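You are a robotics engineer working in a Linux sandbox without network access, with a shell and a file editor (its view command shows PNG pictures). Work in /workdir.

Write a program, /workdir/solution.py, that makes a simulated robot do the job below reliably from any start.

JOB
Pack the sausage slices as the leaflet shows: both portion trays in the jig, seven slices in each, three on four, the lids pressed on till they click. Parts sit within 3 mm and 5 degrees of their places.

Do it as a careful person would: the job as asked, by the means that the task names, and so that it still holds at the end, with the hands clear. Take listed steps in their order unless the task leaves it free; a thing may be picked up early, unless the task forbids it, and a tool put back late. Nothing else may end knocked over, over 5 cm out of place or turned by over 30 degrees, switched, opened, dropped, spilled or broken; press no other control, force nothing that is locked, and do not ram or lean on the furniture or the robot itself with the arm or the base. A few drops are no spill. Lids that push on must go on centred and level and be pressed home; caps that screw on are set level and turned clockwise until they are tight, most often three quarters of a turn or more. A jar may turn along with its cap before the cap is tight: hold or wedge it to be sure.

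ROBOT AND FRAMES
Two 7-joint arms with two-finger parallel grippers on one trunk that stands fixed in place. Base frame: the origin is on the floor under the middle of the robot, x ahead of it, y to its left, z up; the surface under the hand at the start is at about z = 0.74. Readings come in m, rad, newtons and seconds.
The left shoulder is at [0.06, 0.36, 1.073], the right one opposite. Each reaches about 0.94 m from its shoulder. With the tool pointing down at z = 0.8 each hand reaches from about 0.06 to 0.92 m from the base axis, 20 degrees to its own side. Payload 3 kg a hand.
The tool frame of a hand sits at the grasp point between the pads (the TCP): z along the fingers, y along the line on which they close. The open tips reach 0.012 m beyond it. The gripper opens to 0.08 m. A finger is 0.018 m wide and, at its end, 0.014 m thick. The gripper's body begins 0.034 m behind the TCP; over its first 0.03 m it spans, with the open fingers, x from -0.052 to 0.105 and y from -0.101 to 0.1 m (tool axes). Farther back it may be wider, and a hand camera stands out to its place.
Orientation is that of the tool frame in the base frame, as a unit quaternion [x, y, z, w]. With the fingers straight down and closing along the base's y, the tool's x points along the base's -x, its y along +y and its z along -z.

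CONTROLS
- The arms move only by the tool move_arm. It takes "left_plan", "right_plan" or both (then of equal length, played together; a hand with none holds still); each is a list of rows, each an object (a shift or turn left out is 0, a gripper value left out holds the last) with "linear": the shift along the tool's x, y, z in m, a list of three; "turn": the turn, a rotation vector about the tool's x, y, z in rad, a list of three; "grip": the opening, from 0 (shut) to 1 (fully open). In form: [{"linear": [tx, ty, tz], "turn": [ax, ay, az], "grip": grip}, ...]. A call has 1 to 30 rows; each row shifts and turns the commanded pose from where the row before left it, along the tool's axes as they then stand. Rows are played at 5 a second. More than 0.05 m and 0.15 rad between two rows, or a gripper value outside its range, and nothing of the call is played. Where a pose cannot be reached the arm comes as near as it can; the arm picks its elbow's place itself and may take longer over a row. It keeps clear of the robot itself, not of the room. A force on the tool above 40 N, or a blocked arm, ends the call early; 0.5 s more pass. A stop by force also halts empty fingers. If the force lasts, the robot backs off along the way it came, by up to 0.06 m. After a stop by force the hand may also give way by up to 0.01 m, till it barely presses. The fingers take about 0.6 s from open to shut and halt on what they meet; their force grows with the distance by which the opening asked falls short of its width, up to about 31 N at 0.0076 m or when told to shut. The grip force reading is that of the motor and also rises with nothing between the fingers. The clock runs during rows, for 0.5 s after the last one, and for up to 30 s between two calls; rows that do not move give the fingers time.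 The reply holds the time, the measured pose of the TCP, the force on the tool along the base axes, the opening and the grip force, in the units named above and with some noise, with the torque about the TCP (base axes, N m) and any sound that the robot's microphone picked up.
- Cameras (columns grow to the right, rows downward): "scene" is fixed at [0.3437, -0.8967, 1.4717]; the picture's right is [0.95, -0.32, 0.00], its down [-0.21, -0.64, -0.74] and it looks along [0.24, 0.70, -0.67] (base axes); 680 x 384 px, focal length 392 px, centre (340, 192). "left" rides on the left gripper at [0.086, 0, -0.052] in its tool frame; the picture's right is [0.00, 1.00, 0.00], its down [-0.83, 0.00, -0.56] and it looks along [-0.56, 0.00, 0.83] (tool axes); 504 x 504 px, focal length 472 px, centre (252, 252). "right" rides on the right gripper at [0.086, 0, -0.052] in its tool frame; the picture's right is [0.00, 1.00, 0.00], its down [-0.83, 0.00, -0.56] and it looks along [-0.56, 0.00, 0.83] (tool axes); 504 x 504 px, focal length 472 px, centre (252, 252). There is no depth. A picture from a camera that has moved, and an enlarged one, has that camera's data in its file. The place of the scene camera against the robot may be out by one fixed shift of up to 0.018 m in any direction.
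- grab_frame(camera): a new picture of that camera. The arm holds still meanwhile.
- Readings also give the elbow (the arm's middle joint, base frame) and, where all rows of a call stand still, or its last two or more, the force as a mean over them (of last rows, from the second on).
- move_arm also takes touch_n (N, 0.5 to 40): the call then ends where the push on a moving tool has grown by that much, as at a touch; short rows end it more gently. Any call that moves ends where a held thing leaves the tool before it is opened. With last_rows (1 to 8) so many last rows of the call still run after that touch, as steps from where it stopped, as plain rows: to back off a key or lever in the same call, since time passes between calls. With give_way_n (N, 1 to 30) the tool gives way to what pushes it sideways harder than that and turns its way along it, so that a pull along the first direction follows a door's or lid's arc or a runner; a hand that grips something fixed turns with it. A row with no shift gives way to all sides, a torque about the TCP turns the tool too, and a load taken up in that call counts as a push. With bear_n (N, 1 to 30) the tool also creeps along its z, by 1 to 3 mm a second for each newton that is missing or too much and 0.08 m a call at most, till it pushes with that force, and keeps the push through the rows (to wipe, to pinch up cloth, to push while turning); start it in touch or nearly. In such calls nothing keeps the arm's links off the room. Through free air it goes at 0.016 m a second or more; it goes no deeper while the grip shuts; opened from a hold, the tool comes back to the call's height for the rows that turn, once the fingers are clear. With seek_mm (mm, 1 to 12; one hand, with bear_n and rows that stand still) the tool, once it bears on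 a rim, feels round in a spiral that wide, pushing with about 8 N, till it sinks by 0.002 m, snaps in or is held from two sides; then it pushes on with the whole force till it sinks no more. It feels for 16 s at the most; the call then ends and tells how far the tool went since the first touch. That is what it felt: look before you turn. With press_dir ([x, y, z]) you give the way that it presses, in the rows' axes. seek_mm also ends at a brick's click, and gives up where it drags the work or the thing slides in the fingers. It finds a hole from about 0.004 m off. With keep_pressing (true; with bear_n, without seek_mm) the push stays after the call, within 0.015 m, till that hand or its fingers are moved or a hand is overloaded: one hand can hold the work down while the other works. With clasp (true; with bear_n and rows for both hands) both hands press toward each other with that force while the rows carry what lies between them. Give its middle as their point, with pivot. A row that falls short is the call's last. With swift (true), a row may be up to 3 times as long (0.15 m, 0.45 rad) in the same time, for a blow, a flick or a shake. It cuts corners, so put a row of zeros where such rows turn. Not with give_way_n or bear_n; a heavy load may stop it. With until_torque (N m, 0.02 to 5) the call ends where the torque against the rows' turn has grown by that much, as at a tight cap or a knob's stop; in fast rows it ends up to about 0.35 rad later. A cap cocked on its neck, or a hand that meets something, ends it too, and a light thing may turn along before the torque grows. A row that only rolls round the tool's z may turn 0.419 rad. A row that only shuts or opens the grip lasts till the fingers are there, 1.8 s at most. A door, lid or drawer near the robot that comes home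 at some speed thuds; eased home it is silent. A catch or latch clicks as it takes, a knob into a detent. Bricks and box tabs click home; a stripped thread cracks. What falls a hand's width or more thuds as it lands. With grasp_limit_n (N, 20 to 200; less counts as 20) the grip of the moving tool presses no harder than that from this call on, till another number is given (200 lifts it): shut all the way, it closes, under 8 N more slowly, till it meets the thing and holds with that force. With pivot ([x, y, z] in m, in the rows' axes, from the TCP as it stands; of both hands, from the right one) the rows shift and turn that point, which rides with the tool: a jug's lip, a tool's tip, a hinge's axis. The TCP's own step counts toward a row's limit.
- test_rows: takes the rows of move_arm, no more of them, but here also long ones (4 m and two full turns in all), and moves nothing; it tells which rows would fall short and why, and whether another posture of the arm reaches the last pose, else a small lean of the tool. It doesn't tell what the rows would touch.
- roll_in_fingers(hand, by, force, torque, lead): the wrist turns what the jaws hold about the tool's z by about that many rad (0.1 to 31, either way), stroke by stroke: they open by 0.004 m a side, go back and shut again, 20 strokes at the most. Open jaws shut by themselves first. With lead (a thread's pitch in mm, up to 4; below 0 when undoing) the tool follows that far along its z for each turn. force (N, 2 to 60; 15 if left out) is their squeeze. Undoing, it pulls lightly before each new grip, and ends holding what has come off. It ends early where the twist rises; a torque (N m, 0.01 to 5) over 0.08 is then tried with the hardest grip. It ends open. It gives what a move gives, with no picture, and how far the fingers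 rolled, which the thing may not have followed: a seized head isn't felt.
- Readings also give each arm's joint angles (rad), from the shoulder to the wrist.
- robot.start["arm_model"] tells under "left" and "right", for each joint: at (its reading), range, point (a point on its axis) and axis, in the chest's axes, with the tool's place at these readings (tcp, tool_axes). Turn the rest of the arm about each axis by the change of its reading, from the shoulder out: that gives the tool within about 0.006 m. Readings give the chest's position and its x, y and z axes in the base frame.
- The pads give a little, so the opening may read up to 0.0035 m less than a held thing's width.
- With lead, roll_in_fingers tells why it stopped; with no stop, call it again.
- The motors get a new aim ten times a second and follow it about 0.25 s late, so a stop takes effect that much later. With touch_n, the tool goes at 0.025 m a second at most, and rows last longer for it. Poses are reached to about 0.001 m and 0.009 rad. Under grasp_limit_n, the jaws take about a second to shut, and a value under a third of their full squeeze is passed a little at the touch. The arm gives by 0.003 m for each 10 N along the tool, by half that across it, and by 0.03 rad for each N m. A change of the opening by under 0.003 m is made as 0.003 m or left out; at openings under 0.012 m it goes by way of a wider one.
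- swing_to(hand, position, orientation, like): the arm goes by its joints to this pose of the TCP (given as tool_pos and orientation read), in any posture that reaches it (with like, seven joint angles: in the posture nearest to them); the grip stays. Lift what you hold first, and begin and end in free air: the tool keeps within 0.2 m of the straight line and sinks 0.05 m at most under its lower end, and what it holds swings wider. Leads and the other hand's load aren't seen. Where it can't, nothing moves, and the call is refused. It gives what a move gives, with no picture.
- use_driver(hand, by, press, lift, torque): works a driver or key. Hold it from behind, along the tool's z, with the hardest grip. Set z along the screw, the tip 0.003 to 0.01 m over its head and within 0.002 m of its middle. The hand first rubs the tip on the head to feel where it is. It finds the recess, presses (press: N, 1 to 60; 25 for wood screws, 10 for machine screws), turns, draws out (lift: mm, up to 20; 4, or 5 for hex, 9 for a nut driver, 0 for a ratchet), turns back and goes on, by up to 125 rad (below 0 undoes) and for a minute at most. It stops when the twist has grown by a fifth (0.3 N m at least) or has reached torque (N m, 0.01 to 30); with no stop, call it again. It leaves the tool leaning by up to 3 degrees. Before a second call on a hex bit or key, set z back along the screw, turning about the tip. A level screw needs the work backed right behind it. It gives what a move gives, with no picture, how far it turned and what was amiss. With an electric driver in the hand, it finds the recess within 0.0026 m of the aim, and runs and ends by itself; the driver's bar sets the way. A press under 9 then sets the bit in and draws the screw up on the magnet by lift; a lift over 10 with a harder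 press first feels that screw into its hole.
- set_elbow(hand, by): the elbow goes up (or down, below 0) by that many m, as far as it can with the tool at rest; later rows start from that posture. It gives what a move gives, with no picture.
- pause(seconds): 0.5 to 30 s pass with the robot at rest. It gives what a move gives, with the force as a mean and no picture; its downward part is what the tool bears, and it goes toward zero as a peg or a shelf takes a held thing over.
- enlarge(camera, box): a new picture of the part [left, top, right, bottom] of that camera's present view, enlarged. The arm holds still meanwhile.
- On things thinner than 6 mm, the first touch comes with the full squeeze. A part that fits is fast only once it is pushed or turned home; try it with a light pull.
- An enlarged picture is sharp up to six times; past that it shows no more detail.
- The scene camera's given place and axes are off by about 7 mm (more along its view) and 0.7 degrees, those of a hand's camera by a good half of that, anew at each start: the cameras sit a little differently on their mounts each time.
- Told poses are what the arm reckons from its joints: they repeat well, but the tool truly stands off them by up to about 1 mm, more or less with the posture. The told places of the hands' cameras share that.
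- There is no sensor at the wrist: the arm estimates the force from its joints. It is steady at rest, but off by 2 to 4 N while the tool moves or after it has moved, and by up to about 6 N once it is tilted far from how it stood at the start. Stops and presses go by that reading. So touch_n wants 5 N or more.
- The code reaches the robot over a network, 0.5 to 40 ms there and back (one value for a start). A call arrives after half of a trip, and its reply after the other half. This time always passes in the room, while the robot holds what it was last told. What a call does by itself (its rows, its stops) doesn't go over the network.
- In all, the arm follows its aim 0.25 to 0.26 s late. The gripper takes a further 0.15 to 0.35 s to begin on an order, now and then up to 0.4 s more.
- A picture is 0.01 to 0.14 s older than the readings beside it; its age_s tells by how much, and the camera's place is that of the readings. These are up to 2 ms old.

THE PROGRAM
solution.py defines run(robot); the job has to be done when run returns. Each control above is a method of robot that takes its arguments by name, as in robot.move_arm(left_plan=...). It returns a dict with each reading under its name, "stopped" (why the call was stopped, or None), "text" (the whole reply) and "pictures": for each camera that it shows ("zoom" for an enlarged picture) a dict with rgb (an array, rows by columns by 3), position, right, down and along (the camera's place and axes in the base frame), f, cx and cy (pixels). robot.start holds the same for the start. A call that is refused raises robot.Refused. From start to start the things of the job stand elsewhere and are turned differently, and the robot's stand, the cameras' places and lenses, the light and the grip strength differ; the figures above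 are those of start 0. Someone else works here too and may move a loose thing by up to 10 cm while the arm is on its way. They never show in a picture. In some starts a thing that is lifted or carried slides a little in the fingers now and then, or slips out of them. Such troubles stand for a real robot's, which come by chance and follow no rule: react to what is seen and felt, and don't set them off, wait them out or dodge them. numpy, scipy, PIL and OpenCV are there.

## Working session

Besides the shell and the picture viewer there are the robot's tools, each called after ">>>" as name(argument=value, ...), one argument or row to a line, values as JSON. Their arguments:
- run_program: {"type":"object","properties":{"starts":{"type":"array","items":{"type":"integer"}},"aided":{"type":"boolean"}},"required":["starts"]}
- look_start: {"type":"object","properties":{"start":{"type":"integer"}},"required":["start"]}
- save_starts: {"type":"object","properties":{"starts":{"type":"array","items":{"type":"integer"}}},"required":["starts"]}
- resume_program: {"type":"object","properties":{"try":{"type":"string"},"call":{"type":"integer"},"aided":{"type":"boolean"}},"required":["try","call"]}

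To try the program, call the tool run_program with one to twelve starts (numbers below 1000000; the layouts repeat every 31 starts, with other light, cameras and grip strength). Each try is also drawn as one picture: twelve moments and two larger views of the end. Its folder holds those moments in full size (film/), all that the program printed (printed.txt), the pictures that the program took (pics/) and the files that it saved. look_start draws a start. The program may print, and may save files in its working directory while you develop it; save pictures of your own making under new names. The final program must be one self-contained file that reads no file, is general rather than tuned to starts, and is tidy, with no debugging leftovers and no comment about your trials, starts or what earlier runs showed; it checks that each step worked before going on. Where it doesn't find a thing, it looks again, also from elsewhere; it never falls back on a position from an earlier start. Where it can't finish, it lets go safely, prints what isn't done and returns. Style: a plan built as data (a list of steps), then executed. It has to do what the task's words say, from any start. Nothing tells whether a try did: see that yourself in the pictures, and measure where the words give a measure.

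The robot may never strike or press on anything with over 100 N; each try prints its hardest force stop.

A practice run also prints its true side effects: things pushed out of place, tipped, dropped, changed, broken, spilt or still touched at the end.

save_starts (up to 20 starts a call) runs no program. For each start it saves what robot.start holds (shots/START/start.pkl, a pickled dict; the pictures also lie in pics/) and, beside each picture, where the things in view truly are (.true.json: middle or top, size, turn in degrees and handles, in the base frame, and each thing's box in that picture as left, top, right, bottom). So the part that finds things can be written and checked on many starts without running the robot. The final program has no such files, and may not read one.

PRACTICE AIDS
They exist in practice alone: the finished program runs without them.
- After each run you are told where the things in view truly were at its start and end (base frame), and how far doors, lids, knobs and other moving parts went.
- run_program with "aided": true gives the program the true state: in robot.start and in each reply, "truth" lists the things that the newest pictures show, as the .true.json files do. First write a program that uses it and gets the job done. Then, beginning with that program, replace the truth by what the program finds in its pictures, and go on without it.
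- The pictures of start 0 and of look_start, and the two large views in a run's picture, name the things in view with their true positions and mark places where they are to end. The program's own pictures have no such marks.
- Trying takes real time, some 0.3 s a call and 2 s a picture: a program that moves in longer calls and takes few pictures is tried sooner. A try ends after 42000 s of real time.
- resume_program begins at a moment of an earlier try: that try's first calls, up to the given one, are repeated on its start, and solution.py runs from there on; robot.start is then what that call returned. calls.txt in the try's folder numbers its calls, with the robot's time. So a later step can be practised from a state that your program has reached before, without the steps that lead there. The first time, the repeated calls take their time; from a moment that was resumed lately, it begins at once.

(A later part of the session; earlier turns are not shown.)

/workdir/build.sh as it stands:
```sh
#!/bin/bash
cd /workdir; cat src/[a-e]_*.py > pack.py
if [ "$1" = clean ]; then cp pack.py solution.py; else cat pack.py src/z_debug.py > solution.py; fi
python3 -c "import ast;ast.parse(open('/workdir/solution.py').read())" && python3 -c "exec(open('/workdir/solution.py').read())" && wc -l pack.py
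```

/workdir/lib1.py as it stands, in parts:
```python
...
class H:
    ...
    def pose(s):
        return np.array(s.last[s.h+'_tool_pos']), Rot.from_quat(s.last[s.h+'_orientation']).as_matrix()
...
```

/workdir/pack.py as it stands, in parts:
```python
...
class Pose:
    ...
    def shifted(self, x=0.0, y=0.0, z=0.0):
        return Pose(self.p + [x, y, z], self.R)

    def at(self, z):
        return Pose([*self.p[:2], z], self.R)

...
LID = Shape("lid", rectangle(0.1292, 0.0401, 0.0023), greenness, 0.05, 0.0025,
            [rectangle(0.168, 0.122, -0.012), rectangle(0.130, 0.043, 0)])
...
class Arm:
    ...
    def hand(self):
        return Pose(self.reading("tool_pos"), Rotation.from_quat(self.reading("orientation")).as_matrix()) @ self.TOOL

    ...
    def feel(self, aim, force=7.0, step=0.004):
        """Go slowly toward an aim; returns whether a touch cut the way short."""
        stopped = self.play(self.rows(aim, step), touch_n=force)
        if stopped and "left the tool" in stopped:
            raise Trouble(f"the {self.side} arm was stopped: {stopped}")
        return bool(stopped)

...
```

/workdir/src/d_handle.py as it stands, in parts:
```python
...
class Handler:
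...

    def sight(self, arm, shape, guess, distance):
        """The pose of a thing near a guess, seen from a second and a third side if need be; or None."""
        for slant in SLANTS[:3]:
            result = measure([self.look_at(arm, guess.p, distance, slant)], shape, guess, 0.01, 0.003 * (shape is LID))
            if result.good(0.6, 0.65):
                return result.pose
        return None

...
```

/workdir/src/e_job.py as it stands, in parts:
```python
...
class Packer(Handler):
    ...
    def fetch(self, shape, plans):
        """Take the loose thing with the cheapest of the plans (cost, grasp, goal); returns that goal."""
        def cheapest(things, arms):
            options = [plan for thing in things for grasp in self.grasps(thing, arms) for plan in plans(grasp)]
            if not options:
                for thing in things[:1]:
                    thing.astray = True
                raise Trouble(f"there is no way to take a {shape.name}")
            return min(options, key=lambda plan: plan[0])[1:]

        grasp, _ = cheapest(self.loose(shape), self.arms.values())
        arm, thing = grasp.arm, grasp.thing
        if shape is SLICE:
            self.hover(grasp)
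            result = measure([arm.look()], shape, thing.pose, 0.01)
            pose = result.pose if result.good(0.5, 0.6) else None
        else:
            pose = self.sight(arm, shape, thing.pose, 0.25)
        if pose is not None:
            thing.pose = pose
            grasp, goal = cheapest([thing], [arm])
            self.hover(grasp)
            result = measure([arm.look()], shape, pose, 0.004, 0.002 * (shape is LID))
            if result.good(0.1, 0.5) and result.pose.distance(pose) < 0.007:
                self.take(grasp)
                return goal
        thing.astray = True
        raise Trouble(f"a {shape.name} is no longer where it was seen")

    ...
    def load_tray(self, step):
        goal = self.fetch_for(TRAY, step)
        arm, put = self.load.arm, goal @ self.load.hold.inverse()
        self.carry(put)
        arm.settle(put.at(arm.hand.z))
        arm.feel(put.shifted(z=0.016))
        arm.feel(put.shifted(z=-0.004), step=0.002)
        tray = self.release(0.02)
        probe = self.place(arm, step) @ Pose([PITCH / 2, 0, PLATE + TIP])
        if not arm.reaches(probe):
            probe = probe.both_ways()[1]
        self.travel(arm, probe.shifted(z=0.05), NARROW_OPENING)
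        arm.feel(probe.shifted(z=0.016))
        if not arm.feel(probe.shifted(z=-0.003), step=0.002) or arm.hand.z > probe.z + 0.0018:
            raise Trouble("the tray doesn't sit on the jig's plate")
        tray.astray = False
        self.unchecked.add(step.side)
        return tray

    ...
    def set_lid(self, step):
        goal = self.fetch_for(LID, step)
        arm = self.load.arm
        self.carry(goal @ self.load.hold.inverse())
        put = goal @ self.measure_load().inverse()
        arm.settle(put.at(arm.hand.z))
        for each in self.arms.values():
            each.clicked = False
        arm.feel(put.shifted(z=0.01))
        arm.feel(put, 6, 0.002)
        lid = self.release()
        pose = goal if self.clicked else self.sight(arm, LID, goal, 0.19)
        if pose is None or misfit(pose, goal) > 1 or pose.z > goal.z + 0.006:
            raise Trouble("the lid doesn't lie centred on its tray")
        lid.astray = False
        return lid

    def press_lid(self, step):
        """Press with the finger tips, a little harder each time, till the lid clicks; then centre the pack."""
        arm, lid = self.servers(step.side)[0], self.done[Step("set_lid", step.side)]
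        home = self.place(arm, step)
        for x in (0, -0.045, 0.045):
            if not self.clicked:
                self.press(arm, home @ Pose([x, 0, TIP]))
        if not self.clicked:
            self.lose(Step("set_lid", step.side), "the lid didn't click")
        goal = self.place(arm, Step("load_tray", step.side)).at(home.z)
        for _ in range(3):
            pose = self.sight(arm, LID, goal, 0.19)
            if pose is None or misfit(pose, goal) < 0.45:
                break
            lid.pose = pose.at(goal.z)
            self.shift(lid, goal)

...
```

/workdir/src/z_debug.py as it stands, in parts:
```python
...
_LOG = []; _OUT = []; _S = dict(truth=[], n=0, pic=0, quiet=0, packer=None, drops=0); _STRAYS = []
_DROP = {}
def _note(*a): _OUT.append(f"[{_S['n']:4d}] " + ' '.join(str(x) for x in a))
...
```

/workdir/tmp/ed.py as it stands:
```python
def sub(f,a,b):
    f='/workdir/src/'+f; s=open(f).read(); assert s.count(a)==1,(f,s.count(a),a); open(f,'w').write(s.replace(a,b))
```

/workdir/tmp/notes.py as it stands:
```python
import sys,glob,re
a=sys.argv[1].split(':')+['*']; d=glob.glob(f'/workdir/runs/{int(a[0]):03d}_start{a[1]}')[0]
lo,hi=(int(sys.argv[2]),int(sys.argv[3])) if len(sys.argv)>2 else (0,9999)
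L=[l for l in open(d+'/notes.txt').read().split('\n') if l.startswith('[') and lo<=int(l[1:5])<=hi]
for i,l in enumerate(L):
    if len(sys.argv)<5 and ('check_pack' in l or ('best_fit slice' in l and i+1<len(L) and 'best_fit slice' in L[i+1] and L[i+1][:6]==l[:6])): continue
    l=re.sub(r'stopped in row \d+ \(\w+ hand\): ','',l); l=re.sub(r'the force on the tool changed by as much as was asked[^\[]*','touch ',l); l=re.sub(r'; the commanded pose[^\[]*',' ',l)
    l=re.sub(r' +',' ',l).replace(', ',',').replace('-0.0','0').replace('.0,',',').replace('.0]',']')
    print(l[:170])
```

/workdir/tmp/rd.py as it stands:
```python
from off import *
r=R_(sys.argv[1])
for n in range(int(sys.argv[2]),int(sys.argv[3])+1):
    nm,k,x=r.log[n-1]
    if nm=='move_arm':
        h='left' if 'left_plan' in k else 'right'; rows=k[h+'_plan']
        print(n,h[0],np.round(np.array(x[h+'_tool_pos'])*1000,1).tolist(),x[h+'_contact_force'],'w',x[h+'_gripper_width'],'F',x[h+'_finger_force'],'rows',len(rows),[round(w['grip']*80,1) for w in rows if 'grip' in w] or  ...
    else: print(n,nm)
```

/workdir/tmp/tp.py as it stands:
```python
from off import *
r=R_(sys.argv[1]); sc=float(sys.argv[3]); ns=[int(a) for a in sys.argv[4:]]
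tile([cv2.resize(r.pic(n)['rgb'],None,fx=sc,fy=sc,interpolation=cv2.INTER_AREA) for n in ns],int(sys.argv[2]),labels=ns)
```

```bash
cd /workdir/tmp; python3 notes.py 13:3 76 290; python3 notes.py 13:1 80 125
```

```text
[ 77] measure tray moved [0.3,-0.9,0] -0.1 seen 1.00 sup 0.95 ERR [0.4,-0.7,0.9] 0.5 tilt 0/0
[ 80] measure tray moved [-0.9,-0.5,0] -0.1 seen 0.28 sup 1.00 ERR [-0.5,-1.1,0.9] 0.5 tilt 0/0
[ 80] grasp right [539,-314,767] [4,0,0] open 0.028 hold [0,-56,-26]
[ 84] pinch 0.0025 17.8
[ 88] right STOP touch [581.3,-148.5,770.6] [1.2,-2.1,-0.3] 0.0025
[ 94] PRINT load_tray right: the tray doesn't sit on the jig's plate
[ 94] rescue tray
[ 103] stray tray 3s [581,-205,743] [1,0,3] ERR [0.2,-1.3,-1.5] 0.6 tilt 3/0
[ 103] load_tray right
[ 105] measure tray moved [-0.9,1.2,0.1] 0.2 seen 1.00 sup 0.80 ERR [-0.7,-0.1,-1.4] 0.8 tilt 3/0
[ 108] measure tray moved [-2.1,0.9,0] -0.1 seen 0.29 sup 1.00 ERR [-2.8,0.8,-1.3] 0.7 tilt 3/0
[ 108] grasp right [581,-260,766] [1,0,3] open 0.028 hold [0,56,-26]
[ 112] pinch 0.0031 17.2
[ 122] PRINT load_tray right: the tray doesn't sit on the jig's plate
[ 122] rescue tray
[ 131] stray tray 3s [581,-206,742] [1,0,-1] ERR [0.8,0.2,-1.6] 0.6 tilt 1/0
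[ 131] load_tray right
[ 133] measure tray moved [-1.1,0.4,0] -0.1 seen 1.00 sup 0.79 ERR [-0.3,0.6,-1.6] 0.5 tilt 1/0
[ 136] measure tray moved [-1.2,3.5,0] 0.0 seen 0.28 sup 1.00 ERR [-1.5,4.1,-1.6] 0.5 tilt 1/0
[ 136] grasp right [580,-261,769] [0,0,-1] open 0.028 hold [0,55,-26]
[ 139] pinch 0.0031 17.3
[ 143] right STOP touch [580.2,-260.1,772.7] [1.2,-2.3,-0.1] 0.0031
[ 149] PRINT load_tray right: the tray doesn't sit on the jig's plate
[ 149] rescue tray
[ 158] stray tray 3s [582,-205,743] [1,0,3] ERR [0.1,-0.5,-1.3] 0.7 tilt 3/0
[ 158] load_tray right
[ 160] measure tray moved [-1.1,1.1,0.1] 0.1 seen 1.00 sup 0.80 ERR [-0.9,0.7,-1.3] 0.8 tilt 3/0
[ 163] measure tray moved [-1.9,0.8,0] 0.1 seen 0.29 sup 1.00 ERR [-2.8,1.5,-1.2] 0.8 tilt 3/0
[ 163] grasp right [582,-260,766] [1,0,3] open 0.028 hold [0,55,-26]
[ 166] pinch 0.0031 17.4
[ 176] PRINT load_tray right: the tray doesn't sit on the jig's plate
[ 176] rescue tray
[ 185] stray tray 3s [582,-205,743] [0,0,-1] ERR [0.1,-0.1,-1.4] 0.5 tilt 1/0
[ 185] load_tray right
[ 187] measure tray moved [-0.8,-0.1,0] -0.2 seen 1.00 sup 0.75 ERR [-0.7,-0.2,-1.4] 0.3 tilt 1/0
[ 190] measure tray moved [0.4,0.5,0] 0.3 seen 0.29 sup 1.00 ERR [-0.3,0.3,-1.4] 0.6 tilt 1/0
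[ 190] grasp right [582,-260,770] [0,0,-1] open 0.028 hold [0,55,-26]
[ 193] pinch 0.0031 17.2
[ 197] right STOP touch [581.4,-260.3,769.4] [-0.2,-0.4,0] 0.0031
[ 203] right STOP touch [600.9,-204.9,760.2] [0.6,-0.6,0.1] 0.0139
[ 206] measure tray moved [1.2,0,0] 0.6 seen 1.00 sup 0.96 ERR [1,0.2,0.3] 0 tilt 0/0
[ 206] load_tray left
[ 208] measure tray moved [0.3,0.1,0] 0.7 seen 1.00 sup 0.87 ERR [0.6,-0.8,0.9] 0.6 tilt 0/0
[ 211] measure tray moved [-1.1,1.1,0] 0.1 seen 0.29 sup 1.00 ERR [-0.5,0.3,0.9] 0.7 tilt 0/0
[ 211] grasp right [500,76,767] [-5,0,0] open 0.028 hold [0,55,-26]
[ 216] pinch 0.0025 17.8
[ 220] right STOP touch [581,-109.2,777.1] [2.3,-0.2,-1.7] 0.0025
[ 226] PRINT load_tray left: the tray doesn't sit on the jig's plate
[ 226] rescue tray
[ 235] stray tray 3s [582,-53,743] [0,0,0] ERR [0.8,-0.8,-1.3] 0.3 tilt 0/0
[ 237] measure tray moved [-0.1,0.6,0] 0.6 seen 1.00 sup 0.86 ERR [-0.3,0.8,0.3] 0 tilt 0/0
[ 237] load_tray left
[ 239] measure tray moved [-0.9,0.5,0] -0.2 seen 1.00 sup 0.81 ERR [-0.1,-0.2,-1.3] 0.2 tilt 0/0
[ 242] measure tray moved [-0.2,3.3,0] -0.1 seen 0.29 sup 0.98 ERR [-0.4,3.1,-1.3] 0.1 tilt 0/0
[ 242] grasp right [581,-108,769] [0,0,0] open 0.028 hold [0,56,-26]
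[ 245] pinch 0.0031 17.6
[ 249] right STOP touch [580.4,-108.9,768.4] [1,-0.4,0] 0.0031
[ 255] PRINT load_tray left: the tray doesn't sit on the jig's plate
[ 255] rescue tray
[ 264] stray tray 2s [581,-54,743] [1,0,0] ERR [0.9,-0.8,-1.3] 0.5 tilt 0/0
[ 266] measure tray moved [-0.2,0.5,0] 0.6 seen 1.00 sup 0.85 ERR [-0.5,0.7,0.3] 0.0 tilt 0/0
[ 266] load_tray left
[ 268] measure tray moved [-0.9,0.7,0] 0 seen 1.00 sup 0.90 ERR [0,-0.1,-1.3] 0.5 tilt 0/0
[ 271] measure tray moved [0.7,0.2,0] 0.1 seen 0.28 sup 1.00 ERR [0.7,0.2,-1.3] 0.6 tilt 0/0
[ 271] grasp right [581,-109,768] [1,0,0] open 0.028 hold [0,55,-26]
[ 274] pinch 0.0031 18.0
[ 284] right STOP touch [599.4,-53.3,760] [0.3,-2.1,-0.6] 0.0139
[ 287] measure tray moved [1.3,0.3,0] 0.3 seen 1.00 sup 0.94 ERR [0,-0.5,0.3] 0.7 tilt 0/0
[ 287] lay_slice right 0 -1.5
[ 289] measure slice moved [1.2,-0.2,0] -0.1 seen 1.00 sup 0.99 ERR [-2,-0.3,0.9] -0.4 tilt 0/0
[ 80] measure tray moved [-1.8,-0.6,0] 0.0 seen 0.26 sup 1.00 ERR [-1,-0.3,-0.3] 0.6 tilt 0/0
[ 80] grasp right [603,-384,766] [-2,0,0] open 0.028 hold [0,-56,-26]
[ 84] pinch 0.0031 18.2
[ 88] right STOP touch [630.4,-148.6,770.5] [-1.1,1.8,-0.1] 0.0031
[ 94] PRINT load_tray right: the tray doesn't sit on the jig's plate
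[ 94] rescue tray
[ 103] stray tray 3s [631,-204,743] [1,0,0] ERR [0.6,0,-1.4] 0.6 tilt 0/0
[ 103] load_tray right
[ 105] measure tray moved [-0.5,-0.8,0] -0.2 seen 1.00 sup 0.73 ERR [0.1,-0.8,-1.4] 0.4 tilt 0/0
[ 108] measure tray moved [-0.8,4.3,0] 0.1 seen 0.26 sup 1.00 ERR [-0.7,3.5,-1.4] 0.5 tilt 0/0
[ 108] grasp right [631,-260,769] [0,0,0] open 0.028 hold [0,55,-26]
[ 113] pinch 0.0031 18.1
[ 123] right STOP touch [650.2,-204.1,760.3] [0.5,0.3,2.5] 0.014
```

```bash
cd /workdir/tmp && python3 rd.py 13:3 88 94; for s in 1 3; do python3 notes.py 13:$s 125 900 | grep -E "DRAG|SHIFT|lid|heard|set_down|real|  fit slice" | cut -c1-120; done
```

```text
88 r [581.3, -148.5, 770.6] [1.2, -2.1, -0.3] w 0.0025 F 17.7 rows 10  7.0 stopped in row 10 (right hand): the force on the tool changed by as mu
89 r [581.2, -148.4, 770.6] [1.0, -2.2, -0.2] w 0.0195 F 0.0 rows 1 [20.0]  
90 r [580.4, -149.1, 870.0] [1.9, -1.2, -1.1] w 0.0195 F 0.1 rows 8   
91 r [600.8, -204.6, 871.7] [1.3, -1.0, -0.6] w 0.0136 F 0.1 rows 4 [14.0]  
92 r [600.0, -204.9, 809.9] [2.9, -1.5, 1.0] w 0.0136 F 0.0 rows 6   
93 r [600.1, -204.1, 777.0] [1.4, -0.4, 0.4] w 0.0136 F 0.1 rows 9  7.0 
94 r [600.5, -205.2, 760.1] [-0.2, -0.5, 6.1] w 0.0136 F 0.1 rows 10  7.0 
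[ 126] SHIFT tray [-1.6,0.3,0]
[ 180] SHIFT tray [0.9,-1.3,0]
[ 190] DRAG [573,-206,753] [0.2,1.3,0] -3.4
[ 221] SHIFT tray [-1.1,-1.3,0]
[ 231] DRAG [573,-206,753] [0.2,1.6,0] -0.7
[ 254] SHIFT tray [0.3,-1.7,0]
[ 332] SHIFT tray [-1.4,-0.6,0]
[ 362] DRAG [611,-55,753] [-0.3,1.8,0] 0.1
[ 390] DRAG [571,-54,753] [1.1,1.1,0] -2.1
[ 407] set_down
[ 440] set_down
[ 469] set_down
[ 519] set_down
[ 552] set_down
[ 579] set_lid right
[ 582] measure lid moved [0.1,-0.1,-2.2] 0.0 seen 1.00 sup 1.00 
[ 585] measure lid moved [-1.3,-0.2,2.6] 0.0 seen 1.00 sup 1.00 
[ 591] fit lid moved [0.1,0.6,0] -0.2 seen 0.34 sup 0.67 
[ 598] measure lid moved [0.5,-0.8,0] 0.5 seen 1.00 sup 1.00 
[ 598] press_lid right
[ 611] right ['heard: snap'] [631.7,-202.7,803.9] [-2.1,0.6,19] 0.0134
[ 615] measure lid moved [0.5,-0.3,-1.2] 0.4 seen 1.00 sup 1.00 
[ 615] set_lid left
[ 618] measure lid moved [-0.1,0.3,-2.2] 0.1 seen 1.00 sup 1.00 
[ 621] measure lid moved [-0.8,0,2.1] 0 seen 1.00 sup 1.00 
[ 627] fit lid moved [0.4,-0.2,0] -0.1 seen 0.39 sup 0.71 
[ 634] measure lid moved [-0.3,0.9,0.6] 0.1 seen 1.00 sup 1.00 
[ 634] press_lid left
[ 648] left ['heard: snap'] [631.6,-54.3,803.6] [0.1,-0.7,17.5] 0.014
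[ 652] measure lid moved [-0.8,1.1,-0.8] 0.1 seen 1.00 sup 1.00 
[ 653] real 710 s drops 0
[ 330] DRAG [639,-203,753] [0.5,-1.6,0] 3.2
[ 399] DRAG [522,-52,753] [0,-0.3,0] -3.1
[ 432] SHIFT tray [-1.8,-1.5,0]
[ 442] DRAG [638,-53,753] [0.2,0.2,0] 3.2
[ 485] DRAG [600,-55,754] [-0.5,1.4,0] 0.3
[ 501] set_down
[ 534] set_down
[ 567] set_down
[ 627] DRAG [618,-55,764] [0.8,1.8,0] 0.1
[ 650] set_lid right
[ 653] measure lid moved [1.7,0.8,-3.9] 0.1 seen 1.00 sup 1.00 
[ 656] measure lid moved [-1,-0.3,2.8] 0.0 seen 1.00 sup 1.00 
[ 662] fit lid moved [0.4,-0.7,0] 0.2 seen 0.40 sup 0.62 
[ 668] measure lid moved [-0.5,0.3,-0.1] -0.6 seen 1.00 sup 0.94 
[ 668] press_lid right
[ 678] right ['heard: snap'] [582.7,-204.5,804.2] [-1.4,-2.5,16.4] 0.0136
[ 682] measure lid moved [1,0.7,-1.4] -0.4 seen 1.00 sup 0.93 
[ 682] set_lid left
[ 685] measure lid moved [0.1,0.9,-2.7] 0 seen 1.00 sup 1.00 
[ 688] measure lid moved [-1.1,-0.2,2.1] -0.1 seen 1.00 sup 1.00 
[ 694] fit lid moved [-2.3,-1,0] 0.0 seen 0.36 sup 0.65 
[ 701] measure lid moved [2,0.8,-0.1] -0.6 seen 1.00 sup 1.00 
[ 701] press_lid left
[ 712] left ['heard: snap'] [580.7,-54.2,804.4] [-3.3,4.4,15.6] 0.0143
[ 716] measure lid moved [1.3,0.2,-1.5] -0.4 seen 1.00 sup 1.00 
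[ 717] real 852 s drops 0
```

```bash
cd /workdir/tmp && python3 - <<'E'
from ed import sub
sub('e_job.py','''        if not arm.feel(probe.shifted(z=-0.003), step=0.002) or arm.hand.z > probe.z + 0.0018:
''','''        arm.feel(probe.shifted(z=-0.005), step=0.002)
        if arm.hand.z > probe.z + 0.002:
''')
sub('d_handle.py','def sight(self, arm, shape, guess, distance):','def sight(self, arm, shape, guess, distance, rise=0.0):')
sub('d_handle.py','0.01, 0.003 * (shape is LID))','0.01, rise)')
sub('e_job.py','pose, 0.004, 0.002 * (shape is LID))','pose, 0.004)')
sub('e_job.py','goal if self.clicked else self.sight(arm, LID, goal, 0.19)','goal if self.clicked else self.sight(arm, LID, goal, 0.19, 0.004)')
sub('e_job.py','pose.z > goal.z + 0.006','pose.z > goal.z + 0.005')
sub('e_job.py','''            lid.pose = pose.at(goal.z)
''','''            lid.pose = pose
''')
sub('z_debug.py',"_DROP = {}","_DROP = {'slice':0.3,'tray':0.5,'lid':0.5,'each':1,'late':0,'seed':0}")
E
cd .. && ./build.sh
```

```text
1190 pack.py
```

>>> run_program(
  starts=[2,5],
  aided=true,
)

```text
start 2: the program ran to its end; ended at 2019 s after 899 calls; force stops 0; side effects: sp slice broken; picture: runs/014_start2/film.png
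truly, at the start (base frame, m): portion tray middle [0.601, 0.135, 0.756], turned -97.0 degrees; frozen sausage slice middle [0.814, 0.293, 0.749], turned -1.0 degrees; frozen sausage slice middle [0.809, 0.232, 0.749], turned 177.0 degrees; frozen sausage slice middle [0.818, 0.171, 0.749], turned 4.0 degrees; frozen sausage slice middle [0.818, 0.11, 0.749], turned -177.0 degrees; frozen sausage slice middle [0.817, 0.049, 0.749], turned 4.0 degrees; frozen sausage slice middle [0.822, -0.012, 0.749], turned 177.0 degrees; frozen sausage slice middle [0.822, -0.073, 0.749], turned -3.0 degrees; portion tray middle [0.639, -0.364, 0.756], turned -88.0 degrees; frozen sausage slice middle [0.827, -0.186, 0.749], turned 2.0 degrees; frozen sausage slice middle [0.821, -0.247, 0.749], turned -178.0 degrees; frozen sausage slice middle [0.82, -0.308, 0.749], turned -3.0 degrees; frozen sausage slice middle [0.825, -0.369, 0.749], turned 177.0 degrees; frozen sausage slice middle [0.818, -0.43, 0.749], turned -6.0 degrees; frozen sausage slice middle [0.82, -0.491, 0.749], turned 178.0 degrees; tray lid middle [0.574, 0.346, 0.751], turned 28.0 degrees
truly, at the end (base frame, m): portion tray middle [0.632, -0.05, 0.767], turned -87.0 degrees; frozen sausage slice middle [0.814, 0.293, 0.749], turned -1.0 degrees; frozen sausage slice middle [0.809, 0.232, 0.749], turned 177.0 degrees; frozen sausage slice middle [0.818, 0.171, 0.749], turned 4.0 degrees; frozen sausage slice middle [0.818, 0.11, 0.749], turned -177.0 degrees; frozen sausage slice middle [0.817, 0.049, 0.749], turned 4.0 degrees; frozen sausage slice middle [0.822, -0.012, 0.749], turned 177.0 degrees; frozen sausage slice middle [0.822, -0.073, 0.749], turned -3.0 degrees; portion tray middle [0.632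, -0.204, 0.76], turned -90.0 degrees; frozen sausage slice middle [0.819, -0.306, 0.749], turned -3.0 degrees; frozen sausage slice middle [0.652, -0.202, 0.753], turned -89.0 degrees; frozen sausage slice middle [0.575, -0.205, 0.753], turned -89.0 degrees; frozen sausage slice middle [0.614, -0.204, 0.753], turned -88.0 degrees; frozen sausage slice middle [0.69, -0.203, 0.753], turned -90.0 degrees; frozen sausage slice middle [0.573, -0.048, 0.756], turned -90.0 degrees; frozen sausage slice middle [0.689, -0.042, 0.765], turned -90.0 degrees
[899] Not done: lay_slice left 0 -0.5; lay_slice left 0 0.5; lay_slice right 1 -1; lay_slice right 1 1; lay_slice right 1 0; lay_slice l

start 5: the program ran to its end; ended at 140 s after 128 calls; force stops 0; side effects: none; picture: runs/014_start5/film.png
truly, at the start (base frame, m): portion tray middle [0.564, 0.244, 0.756], turned -50.0 degrees; frozen sausage slice middle [0.822, 0.386, 0.749], turned -2.0 degrees; frozen sausage slice middle [0.816, 0.325, 0.749], turned 176.0 degrees; frozen sausage slice middle [0.824, 0.264, 0.749], turned 3.0 degrees; frozen sausage slice middle [0.823, 0.203, 0.749], turned -178.0 degrees; frozen sausage slice middle [0.821, 0.142, 0.749], turned 4.0 degrees; frozen sausage slice middle [0.825, 0.081, 0.749], turned 176.0 degrees; frozen sausage slice middle [0.825, 0.02, 0.749], turned -4.0 degrees; portion tray middle [0.581, -0.31, 0.756], turned 6.0 degrees; frozen sausage slice middle [0.821, -0.078, 0.749], turned 4.0 degrees; frozen sausage slice middle [0.817, -0.139, 0.749], turned -176.0 degrees; frozen sausage slice middle [0.818, -0.2, 0.749], turned -1.0 degrees; frozen sausage slice middle [0.826, -0.261, 0.749], turned 179.0 degrees; frozen sausage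 slice middle [0.821, -0.322, 0.749], turned -4.0 degrees; frozen sausage slice middle [0.825, -0.383, 0.749], turned -180.0 degrees; frozen sausage slice middle [0.819, -0.444, 0.749], turned 2.0 degrees
truly, at the end (base frame, m): portion tray middle [0.564, 0.244, 0.756], turned -50.0 degrees; frozen sausage slice middle [0.822, 0.386, 0.749], turned -2.0 degrees; frozen sausage slice middle [0.816, 0.325, 0.749], turned 176.0 degrees; frozen sausage slice middle [0.824, 0.264, 0.749], turned 3.0 degrees; frozen sausage slice middle [0.823, 0.203, 0.749], turned -178.0 degrees; frozen sausage slice middle [0.821, 0.142, 0.749], turned 4.0 degrees; frozen sausage slice middle [0.825, 0.081, 0.749], turned 176.0 degrees; frozen sausage slice middle [0.825, 0.02, 0.749], turned -4.0 degrees; portion tray middle [0.581, -0.31, 0.756], turned 6.0 degrees; frozen sausage slice middle [0.821, -0.078, 0.749], turned 4.0 degrees; frozen sausage slice middle [0.826, -0.261, 0.749], turned 179.0 degrees; frozen sausage slice middle [0.821, -0.322, 0.749], turned -4.0 degrees; frozen sausage slice middle [0.825, -0.383, 0.749], turned -180.0 degrees; frozen sausage slice middle [0.819, -0.444, 0.749], turned 2.0 degrees; tray lid middle [0.538, 0.454, 0.751], turned 76.0 degrees; tray lid middle [0.611, -0.516, 0.751], turned -136.0 degrees
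[128] Not done: calibrate right; calibrate left; survey; load_tray right; load_tray left; lay_slice right 0 -1.5; lay_slice right 0 1.5;
```

```bash
cd /workdir/tmp; python3 notes.py 14:5 0 60; python3 notes.py 14:2 70 330 | grep -v "best_fit"
```

```text
[ 0] calibrate right
[ 15] PRINT calibrate right: the jig wasn't found
[ 15] calibrate right
[ 29] PRINT calibrate right: the jig wasn't found
[ 29] calibrate right
[ 43] PRINT calibrate right: the jig wasn't found
[ 43] calibrate right
[ 57] PRINT calibrate right: the jig wasn't found
[ 57] calibrate right
[ 75] measure sheet moved [0.3,-0.1,0] -0.3 seen 0.17 sup 0.91 
[ 75] measure sheet moved [-1.8,-0.2,0] -0.8 seen 0.20 sup 0.86 
[ 75] found {'jig': 1,'tray': 2,'slice': 14,'lid': 2,'sheet': 2}
[ 75] load_tray right
[ 77] measure tray moved [1.1,0.3,0] 0.1 seen 1.00 sup 0.95 ERR [1,-0.1,0.1] 0.5 tilt 0/0
[ 81] measure tray moved [-2.5,-0.8,0] 0.0 seen 0.47 sup 0.82 ERR [-1.6,-0.9,0.1] 0.5 tilt 0/0
[ 81] grasp right [638,-309,766] [-178,0,0] open 0.028 hold [0,55,-26]
[ 84] pinch 0.0031 17.7
[ 97] right STOP touch [651.5,-203.7,760.5] [-0.2,1,0.5] 0.0141
[ 100] measure tray moved [1.1,-0.3,0] 0.3 seen 1.00 sup 0.94 ERR [1.3,0.4,0.5] 0.6 tilt 0/0
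[ 100] load_tray left
[ 102] measure tray moved [0.8,-0.8,0] 0.5 seen 0.99 sup 0.90 ERR [0.6,-0.9,0.1] -0.1 tilt 0/0
[ 105] measure tray moved [2.1,0.9,0] 0.1 seen 0.46 sup 0.87 ERR [2.8,0,0.1] 0.1 tilt 0/0
[ 105] grasp right [595,79,766] [-7,0,0] open 0.028 hold [0,55,-26]
[ 108] pinch 0.0031 21.9
[ 118] right STOP touch [649.7,-52.5,760.3] [-0.1,0.1,0] 0.0141
[ 121] measure tray moved [0.9,-0.4,0] -0.1 seen 1.00 sup 0.95 ERR [0.5,0.4,0.5] 0.2 tilt 0/0
[ 121] lay_slice right 0 -1.5
[ 123] measure slice moved [0.7,-1.1,0] 0.5 seen 1.00 sup 1.00 ERR [0.4,0.5,0.1] 0.4 tilt 0/0
[ 125] measure slice moved [0.3,-0.2,0] 0.0 seen 1.00 sup 0.99 ERR [0.7,0.2,0.1] 0.4 tilt 0/0
[ 125] grasp right [820,-308,758] [177,0,0] open 0.046 hold [0,0,-9]
[ 128] pinch 0.0315 5.8
[ 130] right STOP TEST DROP left the tool [721.7,-263.7,801] [0,0.7,-0.5] 0.0455
[ 130] PRINT lay_slice right 0 -1.5: the right arm was stopped: TEST DROP left the tool
[ 132] rescue slice
[ 141] stray slice 10s [762,-280,755] [-24,10,-5] ERR [-0.5,0.8,-1.1] 0.1 tilt 11/11
[ 143] grasp right [742,-270,767] [156,-9,0] open 0.046 hold [-24,1,-8]
[ 146] pinch 0.0308 5.8
[ 146] set_down
[ 153] measure tray moved [-1.1,-0.2,0] 0.3 seen 1.00 sup 0.95 ERR [-0.9,0.5,0.5] 0.6 tilt 0/0
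[ 153] lay_slice right 0 -1.5
[ 155] measure slice moved [1.7,0.7,0] -2.0 seen 1.00 sup 1.00 ERR [1.1,0.3,0.1] 0.1 tilt 0/0
[ 157] measure slice moved [0.1,-0.2,0] 0 seen 1.00 sup 0.99 ERR [1.2,0.2,0.1] 0.1 tilt 0/0
[ 157] grasp right [821,-307,758] [175,0,0] open 0.046 hold [0,0,-9]
[ 160] pinch 0.0317 5.3
[ 163] fit slice moved [0.1,1.3,0] 0.3 seen 0.52 sup 0.95 ERR [0.5,1.1,-0.7] 0.0 tilt 0/0
[ 175] measure tray moved [-1.2,0.7,0] 0 seen 0.95 sup 0.82 ERR [0,1.5,0.5] 0.2 tilt 0/0
[ 175] DRAG [572,-206,753] [0.6,2.2,0] 0
[ 180] right STOP touch [572.1,-205.9,770.5] [0.6,0.2,0.1] 0.0141
[ 184] measure tray moved [-1.5,-0.1,0] 0 seen 1.00 sup 0.95 ERR [-0.3,0.6,0.5] 0.3 tilt 0/0
[ 184] SHIFT tray [1.5,0.1,0]
[ 186] grasp right [630,-260,770] [0,0,0] open 0.028 hold [0,55,-26]
[ 189] pinch 0.0031 21.7
[ 194] measure tray moved [1.3,0,0] 0.2 seen 1.00 sup 0.97 ERR [1.5,0.8,0.5] 0.4 tilt 0/0
[ 194] lay_slice right 0 1.5
[ 196] measure slice moved [0.2,-0.5,0] -0.7 seen 1.00 sup 1.00 ERR [1.1,0.5,0.1] 0.3 tilt 0/0
[ 198] measure slice moved [0,-0.2,0] 0.0 seen 1.00 sup 1.00 ERR [1.1,0.3,0.1] 0.3 tilt 0/0
[ 198] grasp right [819,-429,758] [174,0,0] open 0.046 hold [0,0,-9]
[ 203] pinch 0.0317 5.7
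[ 206] fit slice moved [-0.3,1.5,0] 0.1 seen 0.53 sup 0.94 ERR [-0.4,0.7,-0.2] 0 tilt 0/0
[ 219] measure tray moved [0.4,0.6,0] 0 seen 0.95 sup 0.83 ERR [-0.4,1.3,0.5] 0.2 tilt 0/0
[ 219] DRAG [690,-204,753] [-0.3,0.5,0] 3.6
[ 222] right STOP touch [689.5,-203.8,770.6] [0,-0.8,0.5] 0.0141
[ 226] measure tray moved [-0.6,-1.1,0] 0 seen 1.00 sup 0.96 ERR [-1.3,-0.4,0.5] 0.2 tilt 0/0
[ 226] DRAG [688,-206,753] [0.3,0.9,0] 3.4
[ 230] right STOP touch [688.2,-205.8,770.5] [-1.5,0.3,1.7] 0.0154
[ 234] measure tray moved [0.1,-0.6,0] 0.0 seen 1.00 sup 0.96 ERR [-0.7,0.2,0.5] 0.3 tilt 0/0
[ 234] lay_slice right 0 -0.5
[ 237] measure slice moved [0.2,-0.8,0] -0.1 seen 1.00 sup 1.00 ERR [-0.6,0.4,0.1] 0.3 tilt 0/0
[ 239] measure slice moved [0,-0.3,0] 0.0 seen 1.00 sup 1.00 ERR [-0.6,0.2,0.1] 0.3 tilt 0/0
[ 239] grasp right [824,-369,758] [-3,0,0] open 0.046 hold [0,0,-9]
[ 243] pinch 0.0317 6.5
[ 245] right STOP TEST DROP left the tool [767.5,-324.7,801.3] [-0.5,0.8,-0.5] 0.0455
[ 245] PRINT lay_slice right 0 -0.5: the right arm was stopped: TEST DROP left the tool
[ 247] rescue slice
[ 256] stray slice 10s [802,-349,749] [-172,-1,-7] ERR [0.1,0.1,-0.3] -0.3 tilt 7/0
[ 260] grasp right [802,-350,758] [-172,-1,0] open 0.046 hold [0,-1,-9]
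[ 263] pinch 0.0317 6.0
[ 263] set_down
[ 271] lay_slice right 0 -0.5
[ 274] measure slice moved [1.1,0.7,0] 0.3 seen 1.00 sup 1.00 ERR [1.1,0.1,0.1] -0.2 tilt 0/0
[ 276] measure slice moved [0.3,-0.1,0] -0.1 seen 1.00 sup 0.99 ERR [1.4,0,0.1] -0.3 tilt 0/0
[ 276] grasp right [821,-307,758] [177,0,0] open 0.046 hold [0,0,-9]
[ 280] pinch 0.0312 7.8
[ 283] fit slice moved [-0.2,1.3,0] 0.7 seen 0.49 sup 0.95 ERR [-0.4,1,-0.5] 0.3 tilt 0/0
[ 289] measure tray moved [0.8,0.4,0] 0 seen 0.95 sup 0.82 ERR [0,1.2,0.5] 0.3 tilt 0/0
[ 289] lay_slice right 0 0.5
[ 291] measure slice moved [0.8,-1.4,0] -0.4 seen 1.00 sup 1.00 ERR [-0.4,0.3,0.1] -0.5 tilt 0/0
[ 293] measure slice moved [-0.2,0.4,0] 0.0 seen 1.00 sup 1.00 ERR [-0.6,0.7,0.1] -0.5 tilt 0/0
[ 293] grasp right [821,-247,758] [1,0,0] open 0.046 hold [0,0,-9]
[ 296] pinch 0.0317 5.2
[ 299] fit slice moved [0.1,1,0] 0.2 seen 0.51 sup 0.93 ERR [0.6,0.8,0.2] 0 tilt 0/1
[ 306] measure tray moved [0.6,1,0] 0.0 seen 0.95 sup 0.82 ERR [-0.1,1.8,0.5] 0.3 tilt 0/0
[ 306] lay_slice left 0 -1.5
[ 308] measure slice moved [0.8,-0.9,0] -0.1 seen 1.00 sup 1.00 ERR [-0.6,0.4,0.1] 0.4 tilt 0/0
[ 310] measure slice moved [-0.5,0,0] 0.0 seen 1.00 sup 1.00 ERR [-1.1,0.4,0.1] 0.4 tilt 0/0
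[ 310] grasp right [819,-491,758] [-2,0,0] open 0.046 hold [0,0,-9]
[ 313] pinch 0.0317 5.8
[ 315] right STOP TEST DROP left the tool [711,-285.8,802] [-0.6,-0.9,0.1] 0.0455
[ 315] PRINT lay_slice left 0 -1.5: the right arm was stopped: TEST DROP left the tool
[ 317] rescue slice
[ 326] stray slice 10s [732,-322,752] [-144,10,4] ERR [0.9,0.1,-0.8] 0 tilt 11/13
[ 328] grasp right [730,-322,764] [36,-9,-4] open 0.046 hold [0,0,-12]
```

```bash
cd /workdir/tmp && python3 notes.py 14:2 330 900 | grep -vE "best_fit|measure tray|pinch|lay_slice left 0 -0.5$" | cut -c1-130 | head -110; python3 tp.py 14:5 4 0.7 3 5 7 9 11 13 15
```

```text
[ 331] set_down
[ 339] SHIFT tray [-1.8,0.1,0]
[ 341] grasp right [633,-260,772] [0,0,0] open 0.028 hold [0,55,-27]
[ 349] lay_slice left 0 -1.5
[ 351] measure slice moved [-2.2,0.3,0] -0.2 seen 1.00 sup 1.00 ERR [-0.8,0.6,0.1] 0.5 tilt 0/0
[ 353] measure slice moved [0.1,-0.1,0] 0.0 seen 1.00 sup 1.00 ERR [-0.7,0.5,0.1] 0.6 tilt 0/0
[ 353] grasp right [817,-306,758] [-3,0,0] open 0.046 hold [0,0,-9]
[ 359] fit slice moved [-0.3,1.3,-0.1] 0.2 seen 0.50 sup 0.97 ERR [0,1,0.2] 0.3 tilt 0/0
[ 373] lay_slice left 0 1.5
[ 375] measure slice moved [0.7,-0.5,0] -0.2 seen 1.00 sup 1.00 ERR [1.2,0.9,0.1] 0.4 tilt 0/0
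[ 377] measure slice moved [-0.3,-0.6,0] 0 seen 1.00 sup 1.00 ERR [0.9,0.3,0.1] 0.4 tilt 0/0
[ 377] grasp right [812,-551,758] [-180,0,0] open 0.039 hold [0,0,-9]
[ 385] fit slice moved [0.4,1.1,-0.1] 0.2 seen 0.52 sup 0.97 ERR [-0.4,0.2,-0.6] 0.7 tilt 0/0
[ 401] DRAG [573,-53,753] [0.5,1.5,0] -1.8
[ 405] right STOP touch [573.9,-52.7,770.5] [0,-0.1,1.1] 0.0136
[ 409] SHIFT tray [-1.8,-0.5,0]
[ 411] grasp right [632,-107,770] [0,0,0] open 0.028 hold [0,55,-26]
[ 420] DRAG [688,-51,753] [0.4,-0.5,0] 3.0
[ 424] right STOP touch [688.9,-50.9,770.5] [-0.2,0.1,1.1] 0.0141
[ 430] measure slice moved [0.4,-0.6,0] -0.2 seen 1.00 sup 1.00 ERR [1.2,0.3,0.1] -0.3 tilt 0/0
[ 432] measure slice moved [-0.3,0.3,0] 0 seen 1.00 sup 1.00 ERR [0.9,0.5,0.1] -0.3 tilt 0/0
[ 432] grasp right [827,-186,759] [-178,3,0] open 0.042 hold [0,0,-9]
[ 436] set_down
[ 443] measure slice moved [0,0.9,0] -0.1 seen 1.00 sup 1.00 ERR [0.7,0.4,0.1] -0.4 tilt 0/0
[ 445] measure slice moved [0,-0.1,0] 0 seen 1.00 sup 1.00 ERR [0.7,0.4,0.1] -0.4 tilt 0/0
[ 445] grasp right [820,-306,758] [177,0,0] open 0.046 hold [0,0,-9]
[ 449] right STOP the held thing left the tool [820.2,-305.6,758.2] [0.6,-1.6,-0.8] 0.0266
[ 451] PRINT lay_slice left 0 -0.5: the slice is no longer in the fingers
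[ 453] rescue slice
[ 462] stray slice 10s NONE
[ 470] stray slice 10s NONE
[ 478] stray slice 7s NONE
[ 486] stray slice 10s [687,-52,761] [-83,-10,20] ERR [-0.9,-0.3,7.7] 3.6 tilt 23/0
[ 495] stray slice 10s [688,-53,758] [-87,-3,22] ERR [-0.4,-1.2,5] 1.5 tilt 22/0
[ 495] DRAG [688,-53,758] [-60,103.9,0] 0
[ 499] right STOP touch [688.1,-53.5,770.6] [0.1,0.2,0.4] 0.0141
[ 500] right STOP touch [669,-18.8,770.8] [-0.7,-2.4,0.4] 0.0136
[ 500] rescue slice
[ 510] stray slice 10s [686,-51,756] [-88,2,-1] ERR [-2,0.3,2.6] 0.5 tilt 2/0
[ 510] DRAG [686,-51,756] [-60,103.9,0] 0
[ 515] right STOP touch [686.6,-50.8,770.6] [-1.2,-1,2.2] 0.0154
[ 516] right STOP touch [668.4,-19.7,770.6] [-0.7,-3,0.3] 0.015
[ 516] rescue slice
[ 526] stray slice 11s [687,-51,755] [-88,0,17] ERR [-0.4,0.4,2.4] 1.1 tilt 17/0
[ 526] DRAG [687,-51,755] [-80,138.6,0] 0
[ 530] right STOP touch [687.5,-49.8,770.6] [-1.2,-0.6,1.3] 0.0141
[ 531] right STOP touch [668.2,-18.5,770.8] [0.1,-2.1,1.1] 0.0134
[ 531] rescue slice
[ 541] stray slice 10s [687,-50,756] [-88,1,18] ERR [-1.4,0.3,3.3] 1.0 tilt 18/0
[ 541] DRAG [687,-50,756] [-80,138.6,0] 0
[ 546] right STOP touch [687,-49.2,770.6] [0.7,-0.9,0.4] 0.0141
[ 547] right STOP touch [668.8,-18.6,770.6] [-1.6,-3.5,1.4] 0.0134
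[ 547] rescue slice
[ 557] stray slice 10s [686,-50,756] [-92,0,20] ERR [-0.8,0.3,3.2] 1.3 tilt 20/0
[ 557] DRAG [686,-50,756] [-60,103.9,0] 0
[ 561] right STOP touch [686.3,-49,770.6] [-0.7,-0.7,0.5] 0.0141
[ 562] right STOP touch [668.8,-18.6,770.9] [-0.7,-2.7,-2.1] 0.0134
[ 562] PRINT lay_slice left 0 -0.5: a slice couldn't be got free
[ 562] rescue slice
[ 572] stray slice 10s [688,-42,768] [-90,2,19] ERR [-0.8,0.2,2.7] 1.2 tilt 19/5
[ 572] DRAG [688,-42,768] [-14.1,-14.1,0] 0
[ 576] right STOP touch [688.5,-41.8,783.8] [-0.5,-0.7,0.7] 0.0136
[ 577] rescue slice
[ 587] stray slice 10s NONE
[ 595] stray slice 10s [822,-11,758] [-8,-7,-40] ERR [-0.2,0.9,9.3] 179.6 tilt 41/0
[ 603] stray slice 8s [821,-13,749] [178,-1,14] ERR [-1.2,-0.7,0.1] 1.2 tilt 14/0
[ 603] DRAG [821,-13,749] [19.3,5.2,0] 0
[ 603] PRINT lay_slice left 0 -0.5: a slice can't be reached to be dragged
[ 603] rescue slice
[ 611] stray slice 9s [821,-12,750] [178,-2,12] ERR [-1.3,-0.4,0.9] 1.0 tilt 12/0
[ 611] DRAG [821,-12,750] [19.3,5.2,0] 0
[ 611] PRINT lay_slice left 0 -0.5: a slice can't be reached to be dragged
[ 611] rescue slice
[ 619] stray slice 9s [821,-12,750] [179,-2,14] ERR [-1.3,-0.5,0.7] 1.1 tilt 14/0
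[ 619] DRAG [821,-12,750] [19.3,5.2,0] 0
[ 619] PRINT lay_slice left 0 -0.5: a slice can't be reached to be dragged
[ 619] rescue slice
[ 627] stray slice 10s [821,-12,750] [178,-2,10] ERR [-1.2,-0.3,1.3] 1.1 tilt 11/0
[ 627] DRAG [821,-12,750] [19.3,5.2,0] 0
[ 627] PRINT lay_slice left 0 -0.5: a slice can't be reached to be dragged
[ 627] rescue slice
[ 635] stray slice 10s [821,-12,749] [178,-1,11] ERR [-1.3,-0.4,0.1] 1.1 tilt 11/0
[ 635] DRAG [821,-12,749] [19.3,5.2,0] 0
[ 635] PRINT lay_slice left 0 -0.5: a slice can't be reached to be dragged
[ 635] rescue slice
[ 643] stray slice 10s [816,108,758] [5,-2,60] ERR [-1.6,-1.7,9.4] -179.8 tilt 60/0
[ 651] stray slice 10s [808,228,760] [9,-14,73] ERR [-0.8,-4.5,10.6] 178.9 tilt 73/0
[ 659] stray slice 11s [687,-53,758] [84,-1,-18] ERR [-0.9,-2.8,5.5] 178.7 tilt 18/0
[ 668] stray slice 10s NONE
[ 676] stray slice 10s [687,-205,759] [90,1,-17] ERR [-0.6,-1,6.1] 179.6 tilt 17/0
[ 684] stray slice 10s [650,-205,755] [-91,-1,-9] ERR [-0.4,-0.7,2.4] -1.2 tilt 9/0
[ 684] DRAG [650,-205,755] [19.3,5.2,0] 0
[ 688] right STOP touch [649.6,-204.5,770.7] [-0.1,-0.8,0.4] 0.0136
[ 689] rescue slice
[ 698] stray slice 10s [611,-205,755] [-90,1,-3] ERR [-1.7,-0.3,1.6] 0 tilt 3/0
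[ 698] DRAG [611,-205,755] [19.3,5.2,0] 0
[ 703] right STOP touch [611.4,-204.4,770.8] [-1.9,-0.7,-1.1] 0.0136
[ 704] rescue slice
[ 713] stray slice 9s NONE
[ 721] stray slice 10s [571,-53,760] [-102,-7,-29] ERR [-1,-0.8,7.4] -2.4 tilt 30/0
[ 721] DRAG [571,-53,760] [20,0,0] 0
[ 727] right STOP touch [571.7,-52.6,770.9] [-0.4,0.2,0.4] 0.0141
[ 728] rescue slice
[ 737] stray slice 10s [574,-55,759] [90,-6,21] ERR [-1.1,-3.1,5.7] -178.4 tilt 22/0
[ 737] DRAG [574,-55,759] [50,0,0] 0
[ 742] right STOP touch [573.9,-54.4,770.5] [-0.3,-0.1,0.8] 0.0152
[ 743] rescue slice
[ 752] stray slice 11s NONE
[ 760] stray slice 10s [575,-52,754] [-84,0,6] ERR [-0.2,0.4,0.9] -0.1 tilt 6/0
[ 760] DRAG [575,-52,754] [60,103.9,0] 0
```

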